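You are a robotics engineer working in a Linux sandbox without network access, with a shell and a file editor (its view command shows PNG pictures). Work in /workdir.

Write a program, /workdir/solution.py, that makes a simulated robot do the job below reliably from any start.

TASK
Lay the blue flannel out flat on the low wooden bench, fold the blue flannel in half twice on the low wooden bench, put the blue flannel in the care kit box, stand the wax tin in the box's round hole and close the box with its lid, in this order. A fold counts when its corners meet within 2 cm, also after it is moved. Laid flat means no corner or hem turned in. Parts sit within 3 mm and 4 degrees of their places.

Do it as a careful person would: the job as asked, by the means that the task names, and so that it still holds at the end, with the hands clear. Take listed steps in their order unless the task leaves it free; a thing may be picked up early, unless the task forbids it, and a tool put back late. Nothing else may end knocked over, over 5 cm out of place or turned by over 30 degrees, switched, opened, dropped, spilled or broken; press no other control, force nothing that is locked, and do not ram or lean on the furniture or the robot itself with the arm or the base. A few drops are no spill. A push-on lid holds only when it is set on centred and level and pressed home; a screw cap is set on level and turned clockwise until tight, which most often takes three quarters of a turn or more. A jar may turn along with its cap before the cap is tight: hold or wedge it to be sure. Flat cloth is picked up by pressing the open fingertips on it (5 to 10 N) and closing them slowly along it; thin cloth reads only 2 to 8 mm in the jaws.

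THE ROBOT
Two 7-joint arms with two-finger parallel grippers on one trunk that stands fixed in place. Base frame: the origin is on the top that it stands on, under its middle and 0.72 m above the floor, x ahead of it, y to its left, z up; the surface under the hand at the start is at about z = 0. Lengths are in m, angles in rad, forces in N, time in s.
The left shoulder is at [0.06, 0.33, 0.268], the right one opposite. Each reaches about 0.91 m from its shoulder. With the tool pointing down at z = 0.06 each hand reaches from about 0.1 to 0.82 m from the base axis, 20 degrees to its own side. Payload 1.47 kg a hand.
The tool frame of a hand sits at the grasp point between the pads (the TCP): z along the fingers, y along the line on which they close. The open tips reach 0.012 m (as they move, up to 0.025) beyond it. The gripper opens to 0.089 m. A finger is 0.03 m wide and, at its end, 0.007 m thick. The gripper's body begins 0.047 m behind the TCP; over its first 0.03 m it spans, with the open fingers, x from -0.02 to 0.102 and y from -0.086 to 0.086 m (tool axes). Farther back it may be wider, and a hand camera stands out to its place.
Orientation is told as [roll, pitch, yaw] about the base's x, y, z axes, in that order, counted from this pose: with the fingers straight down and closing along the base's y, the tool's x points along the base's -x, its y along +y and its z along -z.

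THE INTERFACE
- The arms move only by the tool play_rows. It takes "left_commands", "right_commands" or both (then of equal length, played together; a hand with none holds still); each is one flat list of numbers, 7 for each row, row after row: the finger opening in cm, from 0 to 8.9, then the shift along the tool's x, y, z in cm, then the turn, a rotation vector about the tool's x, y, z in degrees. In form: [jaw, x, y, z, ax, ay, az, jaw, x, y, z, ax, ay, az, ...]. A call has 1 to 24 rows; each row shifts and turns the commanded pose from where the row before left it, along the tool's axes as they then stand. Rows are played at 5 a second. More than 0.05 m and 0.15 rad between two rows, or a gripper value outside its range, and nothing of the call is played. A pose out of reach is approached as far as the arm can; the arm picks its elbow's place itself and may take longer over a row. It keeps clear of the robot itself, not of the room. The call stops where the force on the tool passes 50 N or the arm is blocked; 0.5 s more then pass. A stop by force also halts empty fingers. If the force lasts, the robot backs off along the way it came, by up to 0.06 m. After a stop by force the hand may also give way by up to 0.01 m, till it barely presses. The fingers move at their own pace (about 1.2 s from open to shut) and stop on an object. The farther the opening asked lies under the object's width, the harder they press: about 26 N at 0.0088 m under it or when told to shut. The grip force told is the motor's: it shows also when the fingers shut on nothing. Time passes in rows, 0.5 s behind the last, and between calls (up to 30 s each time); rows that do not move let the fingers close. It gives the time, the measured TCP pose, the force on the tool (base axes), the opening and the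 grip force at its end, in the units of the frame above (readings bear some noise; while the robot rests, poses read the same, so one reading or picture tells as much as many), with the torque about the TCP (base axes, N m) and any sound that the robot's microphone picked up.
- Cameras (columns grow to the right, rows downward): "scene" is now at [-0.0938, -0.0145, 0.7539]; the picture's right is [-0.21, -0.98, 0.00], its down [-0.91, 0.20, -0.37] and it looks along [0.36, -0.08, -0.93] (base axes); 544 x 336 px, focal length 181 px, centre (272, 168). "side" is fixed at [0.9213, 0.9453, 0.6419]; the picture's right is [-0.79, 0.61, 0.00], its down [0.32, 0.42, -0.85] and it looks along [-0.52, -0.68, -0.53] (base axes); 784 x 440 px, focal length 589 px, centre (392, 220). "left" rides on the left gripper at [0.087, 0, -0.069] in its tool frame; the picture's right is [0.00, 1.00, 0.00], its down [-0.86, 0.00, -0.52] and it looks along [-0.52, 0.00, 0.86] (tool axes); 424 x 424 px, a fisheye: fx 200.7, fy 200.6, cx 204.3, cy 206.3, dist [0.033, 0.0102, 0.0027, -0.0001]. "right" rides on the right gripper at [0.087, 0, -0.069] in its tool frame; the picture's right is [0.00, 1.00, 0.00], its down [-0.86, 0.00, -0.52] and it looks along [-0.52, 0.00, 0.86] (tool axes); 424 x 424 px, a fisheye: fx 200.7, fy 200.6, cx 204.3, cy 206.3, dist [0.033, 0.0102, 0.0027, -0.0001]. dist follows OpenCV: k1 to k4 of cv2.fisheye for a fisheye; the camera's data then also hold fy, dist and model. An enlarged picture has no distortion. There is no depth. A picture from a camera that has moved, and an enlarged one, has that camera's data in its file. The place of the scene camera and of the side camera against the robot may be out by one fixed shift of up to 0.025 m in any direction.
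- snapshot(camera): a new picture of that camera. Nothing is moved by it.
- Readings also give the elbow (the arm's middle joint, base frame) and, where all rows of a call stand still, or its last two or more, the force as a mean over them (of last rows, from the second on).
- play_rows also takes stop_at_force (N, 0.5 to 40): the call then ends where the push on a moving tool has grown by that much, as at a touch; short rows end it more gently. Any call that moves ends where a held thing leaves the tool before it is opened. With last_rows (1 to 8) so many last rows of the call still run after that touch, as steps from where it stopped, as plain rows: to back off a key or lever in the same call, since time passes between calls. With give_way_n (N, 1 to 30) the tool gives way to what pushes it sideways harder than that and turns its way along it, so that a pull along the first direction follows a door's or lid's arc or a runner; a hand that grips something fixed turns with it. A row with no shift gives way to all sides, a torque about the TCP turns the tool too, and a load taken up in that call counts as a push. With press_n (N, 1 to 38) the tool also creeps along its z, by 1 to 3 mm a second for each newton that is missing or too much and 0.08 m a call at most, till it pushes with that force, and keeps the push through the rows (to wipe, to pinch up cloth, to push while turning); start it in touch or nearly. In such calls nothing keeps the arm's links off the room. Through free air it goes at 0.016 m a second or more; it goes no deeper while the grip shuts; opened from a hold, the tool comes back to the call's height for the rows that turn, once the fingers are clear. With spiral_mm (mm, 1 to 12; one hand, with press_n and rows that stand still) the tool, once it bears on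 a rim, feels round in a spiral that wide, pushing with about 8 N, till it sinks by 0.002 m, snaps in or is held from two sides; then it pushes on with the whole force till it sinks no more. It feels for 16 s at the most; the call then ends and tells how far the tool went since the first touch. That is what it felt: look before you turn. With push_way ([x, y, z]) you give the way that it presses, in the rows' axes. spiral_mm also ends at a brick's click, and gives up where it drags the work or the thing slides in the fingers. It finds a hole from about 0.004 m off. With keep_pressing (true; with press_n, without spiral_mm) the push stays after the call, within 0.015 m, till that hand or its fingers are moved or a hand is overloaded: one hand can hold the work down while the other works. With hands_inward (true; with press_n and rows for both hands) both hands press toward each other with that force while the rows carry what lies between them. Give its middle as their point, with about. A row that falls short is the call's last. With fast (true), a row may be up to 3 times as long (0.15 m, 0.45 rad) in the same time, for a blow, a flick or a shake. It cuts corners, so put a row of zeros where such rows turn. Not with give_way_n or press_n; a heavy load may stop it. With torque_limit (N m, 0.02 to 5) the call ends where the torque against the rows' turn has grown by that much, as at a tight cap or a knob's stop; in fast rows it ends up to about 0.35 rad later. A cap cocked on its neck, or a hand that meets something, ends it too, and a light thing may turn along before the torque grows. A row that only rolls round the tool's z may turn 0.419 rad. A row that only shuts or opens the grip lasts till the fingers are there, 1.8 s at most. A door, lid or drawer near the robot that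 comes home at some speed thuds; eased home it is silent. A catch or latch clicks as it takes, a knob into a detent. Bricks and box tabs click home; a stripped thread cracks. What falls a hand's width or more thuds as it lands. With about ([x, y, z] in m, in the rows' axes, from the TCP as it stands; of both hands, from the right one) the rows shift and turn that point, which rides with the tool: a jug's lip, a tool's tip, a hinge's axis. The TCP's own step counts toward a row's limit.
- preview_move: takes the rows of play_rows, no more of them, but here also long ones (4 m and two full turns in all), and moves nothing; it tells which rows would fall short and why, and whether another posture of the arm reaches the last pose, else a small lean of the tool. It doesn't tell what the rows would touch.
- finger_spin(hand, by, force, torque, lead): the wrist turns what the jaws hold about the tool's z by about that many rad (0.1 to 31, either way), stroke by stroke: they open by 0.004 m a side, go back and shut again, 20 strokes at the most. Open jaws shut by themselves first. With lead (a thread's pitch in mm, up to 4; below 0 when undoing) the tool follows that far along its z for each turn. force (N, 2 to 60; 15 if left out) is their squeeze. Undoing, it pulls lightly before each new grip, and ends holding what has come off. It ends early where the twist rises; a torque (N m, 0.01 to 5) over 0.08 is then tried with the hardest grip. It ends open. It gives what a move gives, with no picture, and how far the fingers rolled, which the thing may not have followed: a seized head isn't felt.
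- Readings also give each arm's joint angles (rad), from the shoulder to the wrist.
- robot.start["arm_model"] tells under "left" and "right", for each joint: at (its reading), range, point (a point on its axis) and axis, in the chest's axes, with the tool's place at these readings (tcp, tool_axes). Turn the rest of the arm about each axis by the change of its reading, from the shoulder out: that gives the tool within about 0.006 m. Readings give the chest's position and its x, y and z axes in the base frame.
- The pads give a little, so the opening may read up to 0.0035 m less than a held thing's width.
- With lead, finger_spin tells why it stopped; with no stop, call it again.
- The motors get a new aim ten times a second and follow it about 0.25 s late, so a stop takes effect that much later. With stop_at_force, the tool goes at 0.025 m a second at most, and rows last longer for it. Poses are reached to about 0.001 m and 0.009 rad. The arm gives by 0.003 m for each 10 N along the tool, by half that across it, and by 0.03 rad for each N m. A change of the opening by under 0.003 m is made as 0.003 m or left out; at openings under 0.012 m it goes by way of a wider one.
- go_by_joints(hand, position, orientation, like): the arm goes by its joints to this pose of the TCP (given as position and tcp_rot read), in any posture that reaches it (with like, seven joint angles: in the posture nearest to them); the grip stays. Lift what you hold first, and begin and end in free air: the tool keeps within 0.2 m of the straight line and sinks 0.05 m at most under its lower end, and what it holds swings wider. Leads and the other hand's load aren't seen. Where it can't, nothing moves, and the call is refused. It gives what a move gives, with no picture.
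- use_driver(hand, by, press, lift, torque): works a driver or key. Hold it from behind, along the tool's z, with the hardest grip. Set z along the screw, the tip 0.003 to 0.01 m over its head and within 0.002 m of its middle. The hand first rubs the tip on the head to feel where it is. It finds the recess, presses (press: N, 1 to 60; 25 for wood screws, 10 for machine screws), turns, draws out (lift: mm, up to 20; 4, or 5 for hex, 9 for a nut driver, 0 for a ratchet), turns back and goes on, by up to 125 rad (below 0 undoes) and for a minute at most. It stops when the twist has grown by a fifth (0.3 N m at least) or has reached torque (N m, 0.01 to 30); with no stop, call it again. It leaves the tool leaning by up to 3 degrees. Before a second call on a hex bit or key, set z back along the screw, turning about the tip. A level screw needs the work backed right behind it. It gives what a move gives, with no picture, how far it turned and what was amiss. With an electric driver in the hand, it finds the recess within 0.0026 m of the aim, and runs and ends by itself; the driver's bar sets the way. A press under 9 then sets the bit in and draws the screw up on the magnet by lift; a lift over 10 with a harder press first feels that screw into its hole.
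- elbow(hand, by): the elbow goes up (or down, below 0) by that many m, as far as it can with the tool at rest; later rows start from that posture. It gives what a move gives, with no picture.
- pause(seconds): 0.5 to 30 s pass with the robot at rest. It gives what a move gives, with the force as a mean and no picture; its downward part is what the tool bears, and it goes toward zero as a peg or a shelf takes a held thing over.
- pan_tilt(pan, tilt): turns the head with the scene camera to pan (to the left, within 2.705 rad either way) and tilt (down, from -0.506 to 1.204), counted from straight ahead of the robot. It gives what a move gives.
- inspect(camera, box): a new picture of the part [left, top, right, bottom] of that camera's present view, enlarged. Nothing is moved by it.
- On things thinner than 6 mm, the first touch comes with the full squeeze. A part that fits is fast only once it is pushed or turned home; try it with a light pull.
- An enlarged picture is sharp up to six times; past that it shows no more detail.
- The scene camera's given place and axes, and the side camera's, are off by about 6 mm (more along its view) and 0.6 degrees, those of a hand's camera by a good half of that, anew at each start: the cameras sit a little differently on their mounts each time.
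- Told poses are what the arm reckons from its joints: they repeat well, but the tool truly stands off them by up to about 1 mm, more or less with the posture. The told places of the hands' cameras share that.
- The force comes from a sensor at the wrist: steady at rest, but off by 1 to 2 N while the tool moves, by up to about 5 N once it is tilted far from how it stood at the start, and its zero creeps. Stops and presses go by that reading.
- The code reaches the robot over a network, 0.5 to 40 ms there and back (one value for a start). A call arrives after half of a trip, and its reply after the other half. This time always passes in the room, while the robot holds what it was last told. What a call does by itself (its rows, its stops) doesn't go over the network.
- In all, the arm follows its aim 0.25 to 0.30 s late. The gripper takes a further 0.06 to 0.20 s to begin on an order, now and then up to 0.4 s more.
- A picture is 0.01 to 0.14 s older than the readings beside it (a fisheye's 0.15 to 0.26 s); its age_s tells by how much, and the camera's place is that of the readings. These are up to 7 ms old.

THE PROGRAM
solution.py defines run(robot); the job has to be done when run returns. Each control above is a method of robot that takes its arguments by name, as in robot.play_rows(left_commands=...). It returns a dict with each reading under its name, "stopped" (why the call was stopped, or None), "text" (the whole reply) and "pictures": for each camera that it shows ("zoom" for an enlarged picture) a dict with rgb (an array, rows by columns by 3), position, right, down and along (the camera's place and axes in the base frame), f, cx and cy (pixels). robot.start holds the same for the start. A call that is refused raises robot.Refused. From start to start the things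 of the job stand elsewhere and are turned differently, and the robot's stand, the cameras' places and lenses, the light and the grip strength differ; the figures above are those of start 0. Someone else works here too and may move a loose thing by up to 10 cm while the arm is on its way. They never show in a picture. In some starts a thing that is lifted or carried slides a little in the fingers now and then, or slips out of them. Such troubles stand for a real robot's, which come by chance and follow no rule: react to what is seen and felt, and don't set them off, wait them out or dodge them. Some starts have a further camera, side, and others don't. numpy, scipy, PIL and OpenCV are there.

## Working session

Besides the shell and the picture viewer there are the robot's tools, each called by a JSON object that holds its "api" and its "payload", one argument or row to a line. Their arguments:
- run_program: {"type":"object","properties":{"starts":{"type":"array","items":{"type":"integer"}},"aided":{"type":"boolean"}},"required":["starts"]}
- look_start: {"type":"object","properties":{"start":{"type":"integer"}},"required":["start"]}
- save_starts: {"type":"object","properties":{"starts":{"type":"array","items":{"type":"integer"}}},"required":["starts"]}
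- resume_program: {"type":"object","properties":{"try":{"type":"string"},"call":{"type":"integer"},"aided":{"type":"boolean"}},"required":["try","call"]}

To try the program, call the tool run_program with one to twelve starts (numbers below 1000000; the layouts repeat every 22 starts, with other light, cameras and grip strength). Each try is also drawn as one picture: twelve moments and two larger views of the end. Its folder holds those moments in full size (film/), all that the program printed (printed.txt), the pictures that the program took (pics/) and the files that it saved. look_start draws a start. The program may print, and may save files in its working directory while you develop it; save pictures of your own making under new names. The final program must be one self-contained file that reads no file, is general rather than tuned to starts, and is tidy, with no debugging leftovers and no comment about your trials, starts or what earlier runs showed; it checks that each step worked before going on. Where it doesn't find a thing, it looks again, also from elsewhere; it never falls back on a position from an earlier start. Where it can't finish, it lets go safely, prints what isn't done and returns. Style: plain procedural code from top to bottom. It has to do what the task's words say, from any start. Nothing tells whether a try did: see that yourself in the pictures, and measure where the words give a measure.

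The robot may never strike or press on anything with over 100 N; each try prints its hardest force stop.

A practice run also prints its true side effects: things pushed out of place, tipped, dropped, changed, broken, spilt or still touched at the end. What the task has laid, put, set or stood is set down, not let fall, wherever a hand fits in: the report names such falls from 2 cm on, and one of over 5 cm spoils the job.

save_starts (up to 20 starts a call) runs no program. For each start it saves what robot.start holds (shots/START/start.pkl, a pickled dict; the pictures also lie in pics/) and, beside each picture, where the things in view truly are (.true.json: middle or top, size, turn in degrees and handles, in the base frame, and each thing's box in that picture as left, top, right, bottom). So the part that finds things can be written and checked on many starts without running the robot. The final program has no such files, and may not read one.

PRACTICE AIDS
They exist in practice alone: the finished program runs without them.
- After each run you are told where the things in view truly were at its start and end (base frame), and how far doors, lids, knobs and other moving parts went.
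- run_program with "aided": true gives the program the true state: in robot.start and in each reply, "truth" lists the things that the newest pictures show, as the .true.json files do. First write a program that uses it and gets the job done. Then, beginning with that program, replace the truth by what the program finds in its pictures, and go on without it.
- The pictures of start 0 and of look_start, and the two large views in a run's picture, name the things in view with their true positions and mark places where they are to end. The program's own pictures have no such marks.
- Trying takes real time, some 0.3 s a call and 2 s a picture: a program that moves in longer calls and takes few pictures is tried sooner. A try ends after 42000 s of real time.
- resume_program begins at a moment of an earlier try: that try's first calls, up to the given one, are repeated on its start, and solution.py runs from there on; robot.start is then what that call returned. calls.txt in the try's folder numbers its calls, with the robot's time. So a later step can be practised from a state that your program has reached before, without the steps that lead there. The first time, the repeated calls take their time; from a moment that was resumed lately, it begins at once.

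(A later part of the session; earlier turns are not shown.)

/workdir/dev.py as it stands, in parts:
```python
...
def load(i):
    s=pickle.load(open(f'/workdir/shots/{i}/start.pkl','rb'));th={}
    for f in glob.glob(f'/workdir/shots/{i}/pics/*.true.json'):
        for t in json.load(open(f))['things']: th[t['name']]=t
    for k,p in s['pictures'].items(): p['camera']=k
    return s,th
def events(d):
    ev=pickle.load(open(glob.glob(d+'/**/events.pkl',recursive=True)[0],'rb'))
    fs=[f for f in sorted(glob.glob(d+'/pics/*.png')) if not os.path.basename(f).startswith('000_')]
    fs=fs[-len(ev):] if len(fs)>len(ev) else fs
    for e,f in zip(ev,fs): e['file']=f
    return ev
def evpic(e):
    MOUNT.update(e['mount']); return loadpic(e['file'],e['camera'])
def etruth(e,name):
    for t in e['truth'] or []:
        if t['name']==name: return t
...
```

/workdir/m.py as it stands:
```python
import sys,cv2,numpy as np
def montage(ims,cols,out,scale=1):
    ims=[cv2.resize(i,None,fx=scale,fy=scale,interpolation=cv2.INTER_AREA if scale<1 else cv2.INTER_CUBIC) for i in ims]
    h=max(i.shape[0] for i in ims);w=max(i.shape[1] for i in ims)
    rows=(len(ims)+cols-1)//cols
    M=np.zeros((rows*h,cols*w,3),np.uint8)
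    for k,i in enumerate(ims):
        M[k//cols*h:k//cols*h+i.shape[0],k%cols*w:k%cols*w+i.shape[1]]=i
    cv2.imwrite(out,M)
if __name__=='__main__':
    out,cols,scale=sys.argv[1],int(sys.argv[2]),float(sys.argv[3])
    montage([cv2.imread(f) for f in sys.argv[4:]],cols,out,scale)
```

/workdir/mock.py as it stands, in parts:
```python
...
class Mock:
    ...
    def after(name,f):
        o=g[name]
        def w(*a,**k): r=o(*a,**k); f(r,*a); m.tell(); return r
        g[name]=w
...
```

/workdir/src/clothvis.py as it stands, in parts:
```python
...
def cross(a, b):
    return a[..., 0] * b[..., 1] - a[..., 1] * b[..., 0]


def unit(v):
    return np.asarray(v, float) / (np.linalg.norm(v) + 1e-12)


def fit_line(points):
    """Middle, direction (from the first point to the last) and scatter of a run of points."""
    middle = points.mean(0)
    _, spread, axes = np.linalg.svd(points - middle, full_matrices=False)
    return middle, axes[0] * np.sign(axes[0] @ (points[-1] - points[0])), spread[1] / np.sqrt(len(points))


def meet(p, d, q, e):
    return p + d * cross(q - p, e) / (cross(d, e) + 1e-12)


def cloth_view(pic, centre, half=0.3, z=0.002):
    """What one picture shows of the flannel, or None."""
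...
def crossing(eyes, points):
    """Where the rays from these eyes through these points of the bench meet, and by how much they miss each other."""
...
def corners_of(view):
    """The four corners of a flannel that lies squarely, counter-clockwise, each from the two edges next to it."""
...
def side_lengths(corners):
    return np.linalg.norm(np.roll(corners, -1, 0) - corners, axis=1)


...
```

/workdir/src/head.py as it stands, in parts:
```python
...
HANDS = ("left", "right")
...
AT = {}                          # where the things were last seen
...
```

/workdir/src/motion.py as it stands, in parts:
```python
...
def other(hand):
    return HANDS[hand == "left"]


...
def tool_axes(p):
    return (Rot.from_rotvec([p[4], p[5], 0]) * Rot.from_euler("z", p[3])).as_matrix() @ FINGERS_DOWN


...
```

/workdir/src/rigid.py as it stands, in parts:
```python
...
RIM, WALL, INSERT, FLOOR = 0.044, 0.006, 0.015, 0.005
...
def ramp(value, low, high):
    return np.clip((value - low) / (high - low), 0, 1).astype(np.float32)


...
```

View /tmp/a.png

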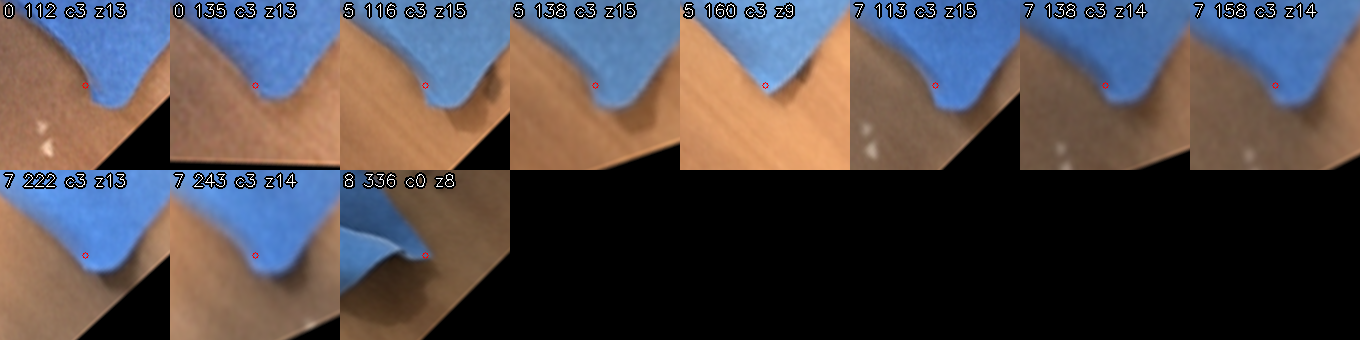

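```bash
cd /workdir && cat > inhand.py <<'E'
# where the held corners sit in the fingers: inhand.py 028
exec(open('/workdir/dev.py').read())
for d in sorted(glob.glob(f'runs/{sys.argv[1]}_start*'),key=lambda d:int(d.split('start')[1])):
    ev=events(d); row=[]
    for n,e in enumerate(ev):
        t=etruth(e,'blue flannel')
        if e['tag']=='taut' and t:
            oc=np.array(t['own_corners']); after=[etruth(x,'blue flannel') for x in ev[n+1:] if etruth(x,'blue flannel')]
            for h in HANDS:
                p=e['pose'][h]; k=np.linalg.norm(oc-p[:3],axis=1).argmin(); q=(oc[k]-p[:3])@tool_axes(p)
                o=e['pose'][other(h)]; sx=np.sign((p[:3]-o[:3])@tool_axes(p)[:,0])
                if np.linalg.norm(q)<.05: row.append('%s%d out%.0f y%.0f up%.0f ->z%.0f |'%(h[0],k,sx*q[0]*1000,q[1]*1000,-q[2]*1000,after[0]['own_corners'][k][2]*1000 if after else -1))
    print(d[9:],*row)
E
python3 inhand.py 028; grep -c . runs/028_start0/log.txt; grep -E "bite (left|right)" runs/028_start{0,1,4,5,7}/log.txt | awk -F: '{c[$1]++; if(c[$1]<=2)print}' | cut -c1-170
```

```text
start0 l2 out9 y-1 up-1 ->z1 | r3 out5 y0 up12 ->z13 | l2 out12 y-1 up17 ->z7 |
start1 l2 out14 y-0 up-0 ->z1 | r3 out10 y-0 up3 ->z1 | l0 out-19 y0 up14 ->z13 | r3 out-21 y13 up8 ->z6 | l0 out7 y1 up11 ->z1 | r3 out31 y-3 up17 ->z21 |
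start2 l1 out14 y-0 up0 ->z1 | r3 out20 y-1 up-3 ->z1 | l1 out8 y-1 up12 ->z5 | r2 out20 y-0 up7 ->z17 | l0 out-7 y20 up-39 ->z2 | r3 out5 y0 up0 ->z1 | r3 out13 y1 up-2 ->z1 | l1 out14 y-0 up1 ->z1 | r2 out15 y-1 up17 ->z15 |
start3 r3 out9 y-3 up-1 ->z1 | l2 out-11 y-18 up-44 ->z1 | r3 out12 y-0 up0 ->z1 | l2 out5 y4 up-27 ->z1 | r3 out12 y-0 up-1 ->z1 |
start4 l2 out11 y-0 up-0 ->z1 | r3 out11 y-0 up0 ->z4 | l1 out-17 y-1 up19 ->z42 | l0 out14 y-0 up-0 ->z2 | r3 out10 y-1 up3 ->z2 |
start5 l2 out13 y0 up0 ->z1 | r3 out1 y-1 up14 ->z15 |
start6 l2 out10 y-0 up1 ->z5 | r3 out-3 y-9 up-9 ->z1 | l1 out-2 y7 up-10 ->z1 | r0 out11 y0 up0 ->z1 |
start7 l2 out9 y-1 up-1 ->z1 | r3 out1 y-1 up13 ->z15 | l0 out16 y-1 up0 ->z2 |
start8 l2 out9 y0 up1 ->z11 | l3 out15 y0 up-1 ->z1 | r0 out14 y0 up9 ->z8 |
start9
start10 l0 out13 y1 up-0 ->z1 | r3 out12 y1 up1 ->z1 | r0 out-16 y-19 up-22 ->z1 | l2 out9 y0 up12 ->z8 | r1 out4 y6 up-14 ->z1 |
start11 l2 out13 y-1 up1 ->z1 | r3 out11 y-0 up2 ->z3 | l2 out14 y-0 up-0 ->z2 | r3 out11 y-0 up1 ->z2 |
187
runs/028_start0/log.txt:[  51.8   200] bite left [ 0.4537  0.1259  0.0018 -3.2252 -0.0091 -0.0012  0.    ] F [-0.6, -0.5, 7.6] w 0.0038 17.2 q [0.51, 0.283, -0.031, 2.351
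runs/028_start0/log.txt:[  89.2   730] bite right [ 0.3156  0.0555  0.0011 -1.278   0.0074 -0.0072  0.    ] F [0.2, 0.0, 7.1] w 0.0029 8.4 q [0.944, 0.328, 0.04, 2.285, -
runs/028_start1/log.txt:[  55.3   211] bite left [ 0.435   0.1633  0.0013 -2.81   -0.0062 -0.0095  0.    ] F [-1.1, -0.9, 7.8] w 0.0026 26.1 q [0.463, 0.201, -0.044, 2.48
runs/028_start1/log.txt:[  86.3   595] bite right [ 0.364   0.0307  0.0013 -1.721   0.0003 -0.0112  0.    ] F [1.7, 0.4, 6.4] w 0.0029 5.5 q [0.824, 0.351, 0.047, 2.244, 
runs/028_start4/log.txt:[  50.6   184] bite left [ 0.4524  0.1381  0.0014 -3.1802 -0.0023 -0.0089  0.    ] F [-0.2, -0.8, 6.9] w 0.0023 28.1 q [0.506, 0.265, -0.049, 2.38
runs/028_start4/log.txt:[  81.1   548] bite right [ 0.315   0.0517  0.0014 -1.953   0.0028 -0.0065  0.    ] F [1.6, -0.5, 7.0] w 0.0029 11.7 q [0.93, 0.321, 0.051, 2.293,
runs/028_start5/log.txt:[  57.4   237] bite left [ 0.447   0.0875  0.0013 -2.819   0.0013 -0.0038  0.    ] F [-1.4, 0.6, 9.0] w 0.0026 27.8 q [0.595, 0.318, -0.033, 2.297
runs/028_start5/log.txt:[  94.5   690] bite right [ 0.3613 -0.0293  0.0015 -1.709   0.0037 -0.0025  0.    ] F [0.4, 0.1, 6.8] w 0.0032 7.6 q [0.745, 0.241, 0.038, 2.417, 
runs/028_start7/log.txt:[  57.7   294] bite left [ 0.445   0.1162  0.0022 -3.012  -0.0047 -0.0026  0.    ] F [-1.0, 1.2, 7.9] w 0.0033 8.7 q [0.534, 0.274, -0.026, 2.363,
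runs/028_start7/log.txt:[  88.9   693] bite right [ 0.3443  0.0359  0.0014 -1.646   0.0033 -0.0093  0.    ] F [1.3, -0.1, 6.2] w 0.0063 3.1 q [0.871, 0.33, 0.038, 2.278, 
```

```bash
cd /workdir && cat > cfeat.py <<'E'
exec(open('/workdir/dev.py').read())
log=lambda *a:None
def tips_of(view):
    line = view["outline"].astype(float)
    back, ahead = line - np.roll(line, 9, 0), np.roll(line, -9, 0) - line
    turn = np.arctan2(cross(back, ahead), (back * ahead).sum(1))
    tips = []
    for k in np.flatnonzero((turn > 0.65) & (turn == maximum_filter1d(turn, 17, mode="wrap")) & ~view["rim"]):
        sides = []
        for way in (1, -1):
            middle, direction, _ = fit_line(line[(k + way * np.arange(3, 17)) % len(line)])
            straight = 16
            for length in range(20, 104, 4):
                longer = fit_line(line[(k + way * np.arange(3, length + 1)) % len(line)])
                if longer[2] > 0.0006+0.000004*length:
                    break
                straight = length
                if length <= 32:
                    middle, direction, _ = longer
            sides.append((middle, direction, straight))
        (p, d, run_d), (q, e, run_e) = sides
        point, angle = meet(p, d, q, e), np.degrees(np.arccos(np.clip(d @ e, -1, 1)))
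        blunt = np.linalg.norm(point - line[k])
        doubt = max(abs(angle - 88) - 12, 0) / 15 + max(blunt - 0.002, 0) * 500 + (60 - min(max(run_d, run_e),60)) / 20 + max(36 - min(run_d, run_e), 0) / 20
        tips.append({"point": point if blunt < 0.008 else line[k], "hems": np.array([d, e]), "doubt": doubt, "eye": view["eye"], "angle":angle,"blunt":min(blunt,.01),"runs":np.array([run_d,run_e])})
    return tips
def cands(views):
    groups = []
    for tip in sorted((tip for view in views for tip in tips_of(view)), key=lambda tip: tip["doubt"]):
        for group in groups:
            if (np.linalg.norm(group[0]["point"] - tip["point"]) < 0.014 and unit(group[0]["hems"].sum(0)) @ unit(tip["hems"].sum(0)) > 0.7
                    and not any(np.allclose(known["eye"], tip["eye"]) for known in group)):
                group.append(tip); break
        else: groups.append([tip])
    out=[]
    for g in groups:
        if len(g)<2: continue
        ev={k:np.array([t[k] for t in g]) for k in g[0]}; p,miss=crossing(ev['eye'],ev['point'])
        seen=sum(np.linalg.norm(v['outline'][~v['rim']]-p[:2],axis=1).min()<.02 for v in views)
        out.append(dict(point=p[:2],z=p[2],miss=miss,n=len(g),absent=len(views)-len(g),unseen=max(seen-len(g),0),hems=np.array([unit(h) for h in np.median(ev['hems'],0)]),angle=np.median(ev['angle']),blunt=np.median(ev['blunt']),runs=np.median(ev['runs'],0),d0=np.median(ev['doubt'])))
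    return out
if __name__=='__main__':
    S=sum((pickle.load(open(f,'rb')) for f in sys.argv[1:]),[])
    for s in S:
        s['cands']=cands(s['close'])
        for c in s['cands']:
            d=np.linalg.norm(s['truth'][:,:2]-c['point'],axis=1); c['name']=int(d.argmin()) if d.min()<.011 else -1; c['off']=d.min(); c['tz']=s['truth'][d.argmin(),2]
    pickle.dump(S,open('/tmp/cands.pkl','wb'))
    C=[c for s in S for c in s['cands']]; y=np.array([c['name']>=0 for c in C]); print(len(C),y.sum())
    F={'angle':lambda c:abs(c['angle']-88),'acute':lambda c:c['angle'],'blunt':lambda c:c['blunt']*1000,'z':lambda c:c['z']*1000,'miss':lambda c:c['miss']*1000,'long':lambda c:c['runs'].max(),'short':lambda c:c['runs'].min(),'unseen':lambda c:c['unseen'],'absent':lambda c:c['absent']}
    for k,f in F.items():
        x=np.array([f(c) for c in C]); print(k,'true',np.percentile(x[y],[10,25,50,75,90]).round(1),'false',np.percentile(x[~y],[10,25,50,75,90]).round(1))
E
python3 cfeat.py corners028.pkl
```

```text
322 147
angle true [ 1.3  3.3  8.4 16.5 31.7] false [ 3.2  9.5 22.6 37.6 50.7]
acute true [ 69.9  84.   90.4  97.8 110.6] false [ 83.6  94.1 109.8 124.5 138.7]
blunt true [1.1 1.4 1.8 2.5 3.1] false [1.5 1.9 2.6 3.2 4. ]
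z true [ 1.5  2.7  4.5  9.9 15.1] false [ 4.9  8.1 13.1 19.7 26.9]
miss true [0.4 0.6 0.9 1.4 2.8] false [0.5 0.8 1.4 2.2 3.1]
long true [ 26.  44.  82. 100. 100.] false [ 24.  32.  52.  84. 100.]
short true [ 16.  20.  34.  68. 100.] false [16.  16.  22.  33.  53.2]
unseen true [0. 0. 0. 0. 1.] false [0. 0. 0. 1. 2.]
absent true [0. 0. 0. 0. 1.] false [0. 0. 0. 2. 2.]
```

```bash
cd /workdir && cat > cfit.py <<'E'
import pickle,numpy as np
from scipy.optimize import minimize
np.set_printoptions(precision=2,suppress=True,linewidth=170)
S=pickle.load(open('/tmp/cands.pkl','rb')); C=[dict(c,cam=s['camera'],run=s['run']) for s in S for c in s['cands']]
for cam in('left','right'):
    e=np.array([(c['z']-c['tz'])*1000 for c in C if c['name']>=0 and c['cam']==cam and c['off']<.005]); print(cam,len(e),'z err',np.percentile(e,[5,25,50,75,95]))
print('true z',np.percentile([c['tz']*1000 for c in C if c['name']>=0],[25,50,75,90]),'off',np.percentile([c['off']*1000 for c in C if c['name']>=0],[25,50,75,90]))
y=np.array([c['name']>=0 and c['off']<.006 for c in C]); use=np.array([c['name']<0 or c['off']<.006 for c in C])
F={'obtuse':lambda c:max(c['angle']-95,0)/15,'acute':lambda c:max(75-c['angle'],0)/15,'blunt':lambda c:c['blunt']*1000,'z':lambda c:np.clip(c['z']*1000,2,14)/4,'miss':lambda c:c['miss']*1000,'long':lambda c:c['runs'].max()/30,'short':lambda c:min(c['runs'].min(),60)/30,'absent':lambda c:c['absent']}
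X=np.array([[1]+[f(c) for f in F.values()] for c in C])
w=minimize(lambda w:np.logaddexp(0,-(2*y[use]-1)*(X[use]@w)).sum()+.3*w[1:]@w[1:],np.zeros(X.shape[1])).x
print(dict(zip(['1']+list(F),w.round(2)))); z=X@w
for lo,hi in((-9,-2),(-2,-1),(-1,0),(0,1),(1,2),(2,3),(3,9)): m=use&(z>=lo)&(z<hi); print(lo,hi,m.sum(),y[m].sum())
E
python3 cfit.py
```

```text
left 100 z err [-1.92  0.12  1.2   2.59  6.28]
right 28 z err [-3.81 -0.6   0.05  1.35  4.04]
true z [ 1.  3.  7. 14.] off [1.15 1.89 3.22 5.9 ]
{'1': np.float64(5.02), 'obtuse': np.float64(-0.62), 'acute': np.float64(1.38), 'blunt': np.float64(-0.66), 'z': np.float64(-1.01), 'miss': np.float64(-0.53), 'long': np.float64(-0.45), 'short': np.float64(0.64), 'absent': np.float64(-1.05)}
-9 -2 84 5
-2 -1 49 6
-1 0 47 16
0 1 33 19
1 2 29 26
2 3 49 47
3 9 14 13
```

```bash
cd /workdir && cat > cpair.py <<'E'
exec(open('/workdir/dev.py').read())
S=pickle.load(open('/tmp/cands.pkl','rb'))
def doubt(c): return max(c['angle']-95,0)/25+600*c['blunt']+250*np.clip(c['z'],.002,.014)+500*c['miss']-min(c['runs'].min(),60)/60+c['absent']-1.0
def pairs_of(corners,outline):
    line = gaussian_filter1d(outline.astype(float), 4.0, axis=0, mode="wrap")
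    at=[np.linalg.norm(line - c["point"], axis=1).argmin() for c in corners]; out=[]
    for i,j in permutations(range(len(corners)),2):
        a,b=corners[i],corners[j]; n=(at[j]-at[i])%len(line); path=np.vstack([a['point'],np.roll(line,-at[i],0)[:n+1],b['point']])
        length=np.linalg.norm(np.diff(path,axis=0),axis=1).sum(); chord=np.linalg.norm(b['point']-a['point']); u=unit(b['point']-a['point'])
        bulge=np.abs(cross(u,path-a['point'])).max()
        between=sum(max(3.5-c['doubt'],0) for k,c in enumerate(corners) if 15<(at[k]-at[i])%len(line)<n-15)
        d=a['doubt']+b['doubt']+max(length-.305,0)*60+max(.22-length,0)*30+max(chord-.3,0)*200+between-3*ramp(chord,.22,.27)*ramp(bulge,.035,.015)
        out.append((d,a,b,chord,length,bulge,between))
    return sorted(out,key=lambda p:p[0])
ok=0
for i,s in enumerate(S):
    if s['held'] is not None or not s['plain']: continue
    for c in s['cands']: c['doubt']=doubt(c)
    P=pairs_of(s['cands'],max(s['plain'],key=lambda v:v['area']*(1+v['whole']))['outline'])
    good=lambda a,b:a['name']>=0 and b['name']>=0 and (a['name']-b['name'])%2==1
    nm=lambda c:'x' if c['name']<0 else str(c['name'])
    g=[p for p in P if good(p[1],p[2])]; show=P[:2]+[p for p in g[:1] if not any(p is q for q in P[:2])]
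    print(i,s['run'][9:],'%.0f o%.2f'%(s['clock'],s['open']),'OK' if P and good(*P[0][1:3]) else '--' if g else '  ',*['| %s%s %.1f(%.1f,%.1f) c%.0f l%.0f b%.0f'%(nm(p[1]),nm(p[2]),p[0],p[1]['doubt'],p[2]['doubt'],p[3]*1000,p[4]*1000,p[5]*1000) for p in show])
E
python3 cpair.py
```

```text
0 0 34 o0.28 OK | 23 1.2(0.6,0.6) c192 l268 b83 | 02 3.5(0.6,0.6) c195 l344 b97
2 0 255 o0.19    | xx 7.4(2.0,3.5) c148 l155 b7 | xx 10.0(3.5,6.5) c210 l275 b62
5 1 36 o0.29 OK | 23 1.1(-0.1,1.2) c193 l241 b51 | x2 5.4(5.6,-0.1) c212 l229 b27
7 1 255 o0.33 -- | 3x 5.5(3.4,3.6) c244 l263 b12 | 30 7.8(3.4,4.4) c213 l230 b16
10 1 384 o0.37 -- | x0 7.2(3.4,3.4) c257 l311 b48 | 30 7.2(3.9,3.4) c196 l227 b36
12 2 35 o0.28 OK | 30 2.4(0.3,0.7) c86 l174 b61 | 23 3.3(3.1,0.3) c178 l268 b90
14 2 158 o0.40 OK | 12 2.4(0.8,2.6) c242 l257 b19 | 2x 6.3(2.6,3.8) c223 l228 b9
16 2 236 o0.68 OK | 23 4.8(3.4,3.3) c253 l259 b14 | 12 5.8(4.9,3.4) c282 l297 b17
17 2 293 o0.72 -- | 3x 0.8(0.9,2.9) c298 l302 b10 | 23 2.6(3.2,0.9) c245 l252 b8
18 2 362 o0.67 OK | 12 1.5(1.6,2.9) c284 l287 b4 | 3x 3.7(2.9,2.8) c303 l312 b8
19 3 34 o0.29 OK | 23 4.1(2.3,1.8) c197 l252 b69 | x2 6.0(3.8,2.3) c206 l240 b45
20 3 63 o0.31 OK | 23 0.7(0.1,0.6) c216 l283 b78 | x2 3.5(3.4,0.1) c206 l236 b43
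21 3 91 o0.34 OK | 23 0.9(0.1,0.8) c228 l299 b81 | x2 3.2(3.1,0.1) c208 l235 b40
23 3 171 o0.73 OK | 01 -0.5(0.1,2.4) c287 l290 b9 | 30 6.1(7.2,0.1) c241 l257 b10
25 3 238 o0.80 OK | 30 -0.4(0.3,2.3) c289 l292 b5 | x3 1.6(2.9,0.3) c294 l301 b24
26 3 314 o0.78 OK | 30 2.7(3.9,1.8) c279 l282 b2 | x3 5.0(3.6,3.9) c298 l304 b18
28 3 380 o0.84 OK | 30 1.8(2.3,2.5) c281 l285 b3 | 01 3.2(2.5,3.7) c276 l289 b15
30 4 33 o0.30 OK | 23 -0.3(-0.3,-0.0) c207 l255 b68 | 02 1.1(0.4,-0.3) c195 l320 b82
32 4 269 o0.40 -- | xx 5.2(4.1,3.1) c254 l270 b12 | xx 7.4(4.2,4.1) c267 l297 b28 | 21 9.5(2.5,4.6) c237 l344 b83
34 4 348 o0.66 OK | 03 -1.2(-0.4,2.3) c290 l292 b5 | x0 4.8(5.2,-0.4) c219 l233 b22
35 5 34 o0.28 OK | 23 0.2(-0.7,0.8) c195 l252 b51 | x2 3.4(4.1,-0.7) c239 l285 b62
37 6 35 o0.35    | 2x 1.9(0.2,1.7) c218 l265 b69 | x2 3.2(2.9,0.2) c222 l266 b42
39 6 162 o0.98 OK | 01 -2.8(-0.1,0.2) c294 l298 b4 | 12 -2.7(0.2,0.1) c284 l288 b3
40 7 33 o0.28 OK | 23 1.6(0.7,1.0) c193 l266 b85 | 02 2.0(0.8,0.7) c181 l314 b85
42 7 161 o0.97 OK | 01 -2.4(0.8,-0.2) c294 l298 b9 | 12 -2.2(-0.2,1.0) c284 l288 b5
44 7 344 o0.30    | 0x 3.6(-0.1,3.0) c156 l196 b50 | x0 4.3(4.4,-0.1) c159 l251 b80
46 8 36 o0.33 OK | 23 0.2(0.0,0.1) c215 l283 b83 | 02 3.3(1.2,0.0) c198 l323 b81
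48 8 149 o0.45 OK | 32 3.3(0.2,3.1) c211 l230 b23 | 3x 5.4(0.2,5.1) c230 l294 b27
50 8 259 o0.39 OK | 03 3.4(1.0,2.7) c224 l230 b16 | 3x 8.3(2.7,5.6) c174 l281 b29
52 8 373 o0.96 OK | 32 0.2(2.5,0.7) c283 l286 b2 | 03 0.9(1.4,2.5) c297 l300 b4
54 9 35 o0.30 OK | 23 0.2(-0.3,0.4) c207 l260 b56 | x2 3.1(3.3,-0.3) c208 l244 b40
55 9 63 o0.30 -- | x2 2.3(2.7,-0.4) c214 l255 b43 | 23 2.7(-0.4,0.7) c209 l248 b45
57 9 209 o0.25    | 1x 5.7(-0.1,5.2) c162 l201 b46 | 1x 7.1(-0.1,5.0) c138 l150 b12
59 9 303 o0.26 -- | 0x 5.6(0.5,4.7) c206 l243 b39 | 0x 5.9(0.5,3.8) c162 l180 b10 | 10 10.8(6.3,0.5) c73 l85 b8
61 9 402 o0.38    | 3x 4.7(0.6,4.7) c240 l251 b24 | x3 5.4(4.8,0.6) c178 l221 b50
63 10 34 o0.32 OK | 30 4.7(0.8,0.9) c97 l121 b22 | 23 6.1(5.4,0.8) c211 l282 b86
65 10 290 o0.45    | xx 12.1(1.2,6.8) c68 l82 b8 | x2 17.9(6.8,4.3) c322 l352 b32
67 10 368 o0.73 OK | 12 -2.9(-0.4,0.5) c290 l293 b2 | x1 4.2(4.8,-0.4) c276 l291 b34
68 11 35 o0.30 OK | 23 1.0(0.1,0.9) c202 l272 b81 | x2 4.7(4.6,0.1) c220 l279 b53
70 11 258 o0.51    | 20 -1.9(-0.1,1.2) c295 l299 b3 | xx -0.9(0.4,1.7) c297 l300 b4
```

```bash
cd /workdir && cat > /tmp/t.py <<'E'
exec(open('/workdir/dev.py').read())
log=lambda *a:None
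import re
for s in (0,1,4,5,6,7,8,10,11):
    d=f'runs/028_start{s}'; ev=events(d); mv=[l for l in open(d+'/moves.txt')]
    b=[etruth(e,'care kit box') for e in ev if etruth(e,'care kit box')][0]; AT['box']=np.r_[b['centre'][:2],np.radians(b['yaw']),RIM,0,0]
    for e in ev:
        t=etruth(e,'blue flannel')
        if e['tag']=='zoom' and t and t['lies_open']>.87:
            oc=np.array(t['own_corners']); v=cloth_view(evpic(e),oc.mean(0)); c=corners_of(v)
            ks=[np.linalg.norm(c-p[:2],axis=1).argmin() for p in oc]; c=c[ks]
            gap=np.linalg.norm(v['outline'][:,None]-c,axis=-1).min(0)
            tips=tips_of(v); tp=[min(tips,key=lambda t:np.linalg.norm(t['point']-p)) for p in c]
            bl=[np.linalg.norm(v['outline']-t['point'],axis=1).min() for t in tp]
            st=''
            for l in mv:
                x=re.findall(r'\[([^\]]*)\]',l); tt=float(l.split()[0])
                if e['clock']<tt<e['clock']+17:
                    P=[np.array(x[i].split(),float) for i in(0,2)]
                    if P[0][2]<.0035 and P[1][2]<.0035 and not st: st='stroke '+' '.join('%d:%.0f'%(np.linalg.norm(oc[:,:2]-p[:2],axis=1).argmin(),1000*np.linalg.norm(oc[:,:2]-p[:2],axis=1).min()) for p in P)
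            print(s,'%.0f'%e['clock'],'z',(oc[:,2]*1000).astype(int),'gap',(gap*1000).round(1),'blunt',(np.array(bl)*1000).round(1),'err',(np.linalg.norm(c-oc[:,:2],axis=1)*1000).round().astype(int),(side_lengths(c)*1000).round().astype(int),st)
E
python3 /tmp/t.py
```

```text
0 112 z [ 5  2  1 13] gap [0.7 2.1 3.2 1.2] blunt [0.2 1.1 5.  3.7] err [ 5  5  6 19] [292 254 298 285] stroke 2:30 1:36
0 135 z [ 5  2  1 13] gap [0.7 3.4 1.5 4.6] blunt [0.8 1.4 1.8 1.6] err [ 4  8  5 17] [295 291 300 293] 
1 108 z [1 2 1 1] gap [3.  2.  1.8 2. ] blunt [1.5 1.6 2.7 4. ] err [ 4  4  1 10] [290 282 303 286] stroke 2:17 1:17
1 128 z [1 2 1 1] gap [3.8 2.2 2.5 2.9] blunt [2.1 2.  3.7 4.4] err [ 5  4  0 12] [296 294 305 290] 
4 106 z [3 2 1 4] gap [0.8 0.1 1.5 2.7] blunt [1.2 1.7 1.1 2.8] err [2 1 5 7] [286 270 302 284] stroke 2:33 1:28
4 126 z [3 2 1 3] gap [0.8 0.5 2.7 1.8] blunt [1.4 1.1 3.1 4.1] err [2 2 0 8] [294 296 304 287] stroke 3:6 0:19
4 146 z [1 2 1 1] gap [2.  0.8 1.8 5.6] blunt [2.3 1.9 2.5 2.8] err [2 0 1 6] [297 294 301 297] 
5 116 z [ 2  2  1 15] gap [0.7 1.6 1.7 0.7] blunt [1.6 1.3 1.1 2. ] err [ 1  0  3 18] [286 274 301 282] stroke 2:28 1:26
5 138 z [ 2  2  1 15] gap [0.7 0.8 4.1 1.8] blunt [1.6 0.9 3.9 2.1] err [ 2  4  4 19] [291 295 303 284] 
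5 160 z [2 2 1 9] gap [1.2 0.2 3.1 3.2] blunt [1.8 0.5 3.1 2.6] err [2 3 3 8] [296 289 300 296] 
6 119 z [1 2 5 1] gap [ 2.3  1.8  1.8 10.1] blunt [1.5 1.  0.8 1.1] err [ 2  4  4 18] [289 234 304 284] stroke 2:45 1:21
6 138 z [1 2 3 1] gap [2.7 3.  0.5 5.4] blunt [1.8 1.8 2.  0.1] err [2 4 4 5] [291 290 296 286] stroke 1:14 0:16
6 157 z [1 2 3 1] gap [1.6 2.3 0.7 6.8] blunt [1.5 1.8 1.6 0.7] err [1 3 2 7] [294 285 296 288] 
6 223 z [1 1 4 2] gap [1.  0.3 0.8 3.1] blunt [2.8 0.7 0.5 0.4] err [2 4 2 4] [295 278 296 279] stroke 2:21 1:21
6 243 z [1 1 2 2] gap [2.1 4.1 0.6 3.4] blunt [3.4 0.4 0.8 0.6] err [2 5 3 5] [298 291 295 283] stroke 3:17 0:8
6 263 z [1 1 3 2] gap [4.9 3.  0.5 3.3] blunt [3.5 0.8 0.4 0.3] err [4 4 3 3] [299 288 300 289] 
6 300 z [1 1 3 2] gap [5.  4.1 0.7 2.2] blunt [3.9 0.7 0.4 0.4] err [4 5 3 2] [299 289 299 289] stroke 1:139 0:142
7 113 z [ 4  2  1 15] gap [0.9 1.9 1.1 1.8] blunt [1.5 1.9 4.  1.6] err [ 2  5  1 20] [288 229 302 289] stroke 2:51 1:54
7 138 z [ 4  2  1 14] gap [1.2 1.2 0.6 3.7] blunt [1.7 1.3 2.7 1.9] err [ 2  1  2 19] [294 287 303 289] stroke 2:16 1:19
7 158 z [ 4  3  1 14] gap [1.3 1.3 0.8 3.4] blunt [2.  1.2 2.9 2. ] err [ 2  2  2 19] [294 284 303 290] 
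7 222 z [ 4  3  1 13] gap [1.2 1.2 1.9 4.9] blunt [1.8 1.1 3.2 1.9] err [ 2  5  4 18] [291 246 288 294] stroke 2:37 1:11
7 243 z [ 4  2  1 14] gap [1.4 1.9 2.1 4.3] blunt [1.9 1.4 3.  0.6] err [ 2  3  2 20] [292 294 304 291] 
8 336 z [8 4 5 1] gap [1.3 5.6 3.7 1.3] blunt [6.3 0.9 0.7 2.5] err [10 27  5  4] [265 270 284 288] stroke 1:52 0:28
8 354 z [6 3 5 1] gap [2.1 5.  3.9 1.3] blunt [1.8 0.4 0.8 2.6] err [ 3 26  5  4] [280 279 292 300] stroke 1:45 0:20
8 371 z [1 4 5 1] gap [2.6 4.2 4.6 0.8] blunt [2.9 1.1 0.6 2.6] err [ 0 25  5  4] [278 278 287 298] 
10 120 z [1 1 1 1] gap [0.2 3.5 2.4 0.4] blunt [1.2 2.  1.6 3.2] err [2 2 1 8] [281 294 285 297] stroke 1:21 0:7
10 143 z [1 1 1 1] gap [2.2 0.5 2.4 2.4] blunt [2.8 1.2 1.2 4.1] err [2 3 2 7] [292 296 285 299] stroke 2:16 3:14
10 165 z [1 1 1 1] gap [2.5 0.8 1.8 2.3] blunt [3.6 2.  1.5 2.8] err [1 3 1 3] [290 297 298 300] 
11 108 z [2 2 1 3] gap [1.3 2.1 0.9 0.8] blunt [1.7 1.2 1.8 4. ] err [3 3 5 8] [294 273 295 274] stroke 2:19 1:21
11 128 z [3 2 1 2] gap [1.4 3.6 0.3 3.7] blunt [0.9 1.1 1.9 4.2] err [2 6 4 6] [294 291 296 290] 
11 326 z [1 2 2 2] gap [0.6 1.2 1.8 2.2] blunt [1.  2.4 1.9 2.3] err [1 3 1 3] [292 278 299 280] stroke 2:22 1:5
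11 346 z [1 3 1 1] gap [0.6 3.8 0.7 0.8] blunt [1.2 1.6 2.6 3.7] err [2 5 4 3] [292 291 299 288] stroke 3:7 0:13
11 366 z [1 3 1 1] gap [0.5 4.  0.9 3. ] blunt [1.1 1.5 3.  2.9] err [3 5 3 4] [296 289 298 295] 
```

```bash
cd /workdir && ls && wc -l src/*.py && cat build.py ed.py
```

```text
build.py
cfeat.py
cfit.py
corners028.pkl
cornerset.py
cpair.py
cs.py
curl.py
cview.py
dev.py
ed.py
flatf.py
folderr.py
foldf.py
geo.py
gripv.py
heapv.py
inhand.py
lab.sh
lidh.py
m.py
mock.py
ov.py
pairf.py
pics
raw.py
runs
shots
solution.py
src
src_027
start0
t_fold.py
tinf.py
tipf.py
tipg.py
tools_ov.py
v
    90 src/base.py
   448 src/clothact.py
   190 src/clothvis.py
    87 src/devlog.py
    45 src/e1.py
    30 src/e2.py
   108 src/e3.py
    20 src/e4.py
   155 src/e5.py
    92 src/e6.py
    25 src/e7.py
   130 src/find.py
    23 src/head.py
    28 src/l1.py
    44 src/l2.py
    34 src/l3.py
   297 src/motion.py
   116 src/plan.py
   213 src/rigid.py
   163 src/rigidact.py
   125 src/vis.py
  2463 total
import sys,pickle,ast
main=sys.argv[1]; starts=[int(a) for a in sys.argv[2:]]
import os
parts=['head','devlog','vis','clothvis','motion','rigid','plan','find','clothact','rigidact',main]
s='\n'.join(open(f'/workdir/src/{p}.py').read() for p in parts)
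s=s.replace('XORDER',str([pickle.load(open(f'/workdir/shots/{i}/start.pkl','rb'))['left_position'] for i in starts]))
s=s.replace('XVAR',os.environ.get('VAR','{}'))
ast.parse(s); open('/workdir/solution.py','w').write(s)
def sub(path, old, new, count=1):
    path='/workdir/src/'+path+'.py'; s=open(path).read()
    assert old in s, (path, old[:60])
    open(path,'w').write(s.replace(old,new,count))
def cut(path, start, end, new):
    path='/workdir/src/'+path+'.py'; s=open(path).read(); a=s.index(start); b=s.index(end,a) if end else len(s)
    open(path,'w').write(s[:a]+new+s[b:])
```

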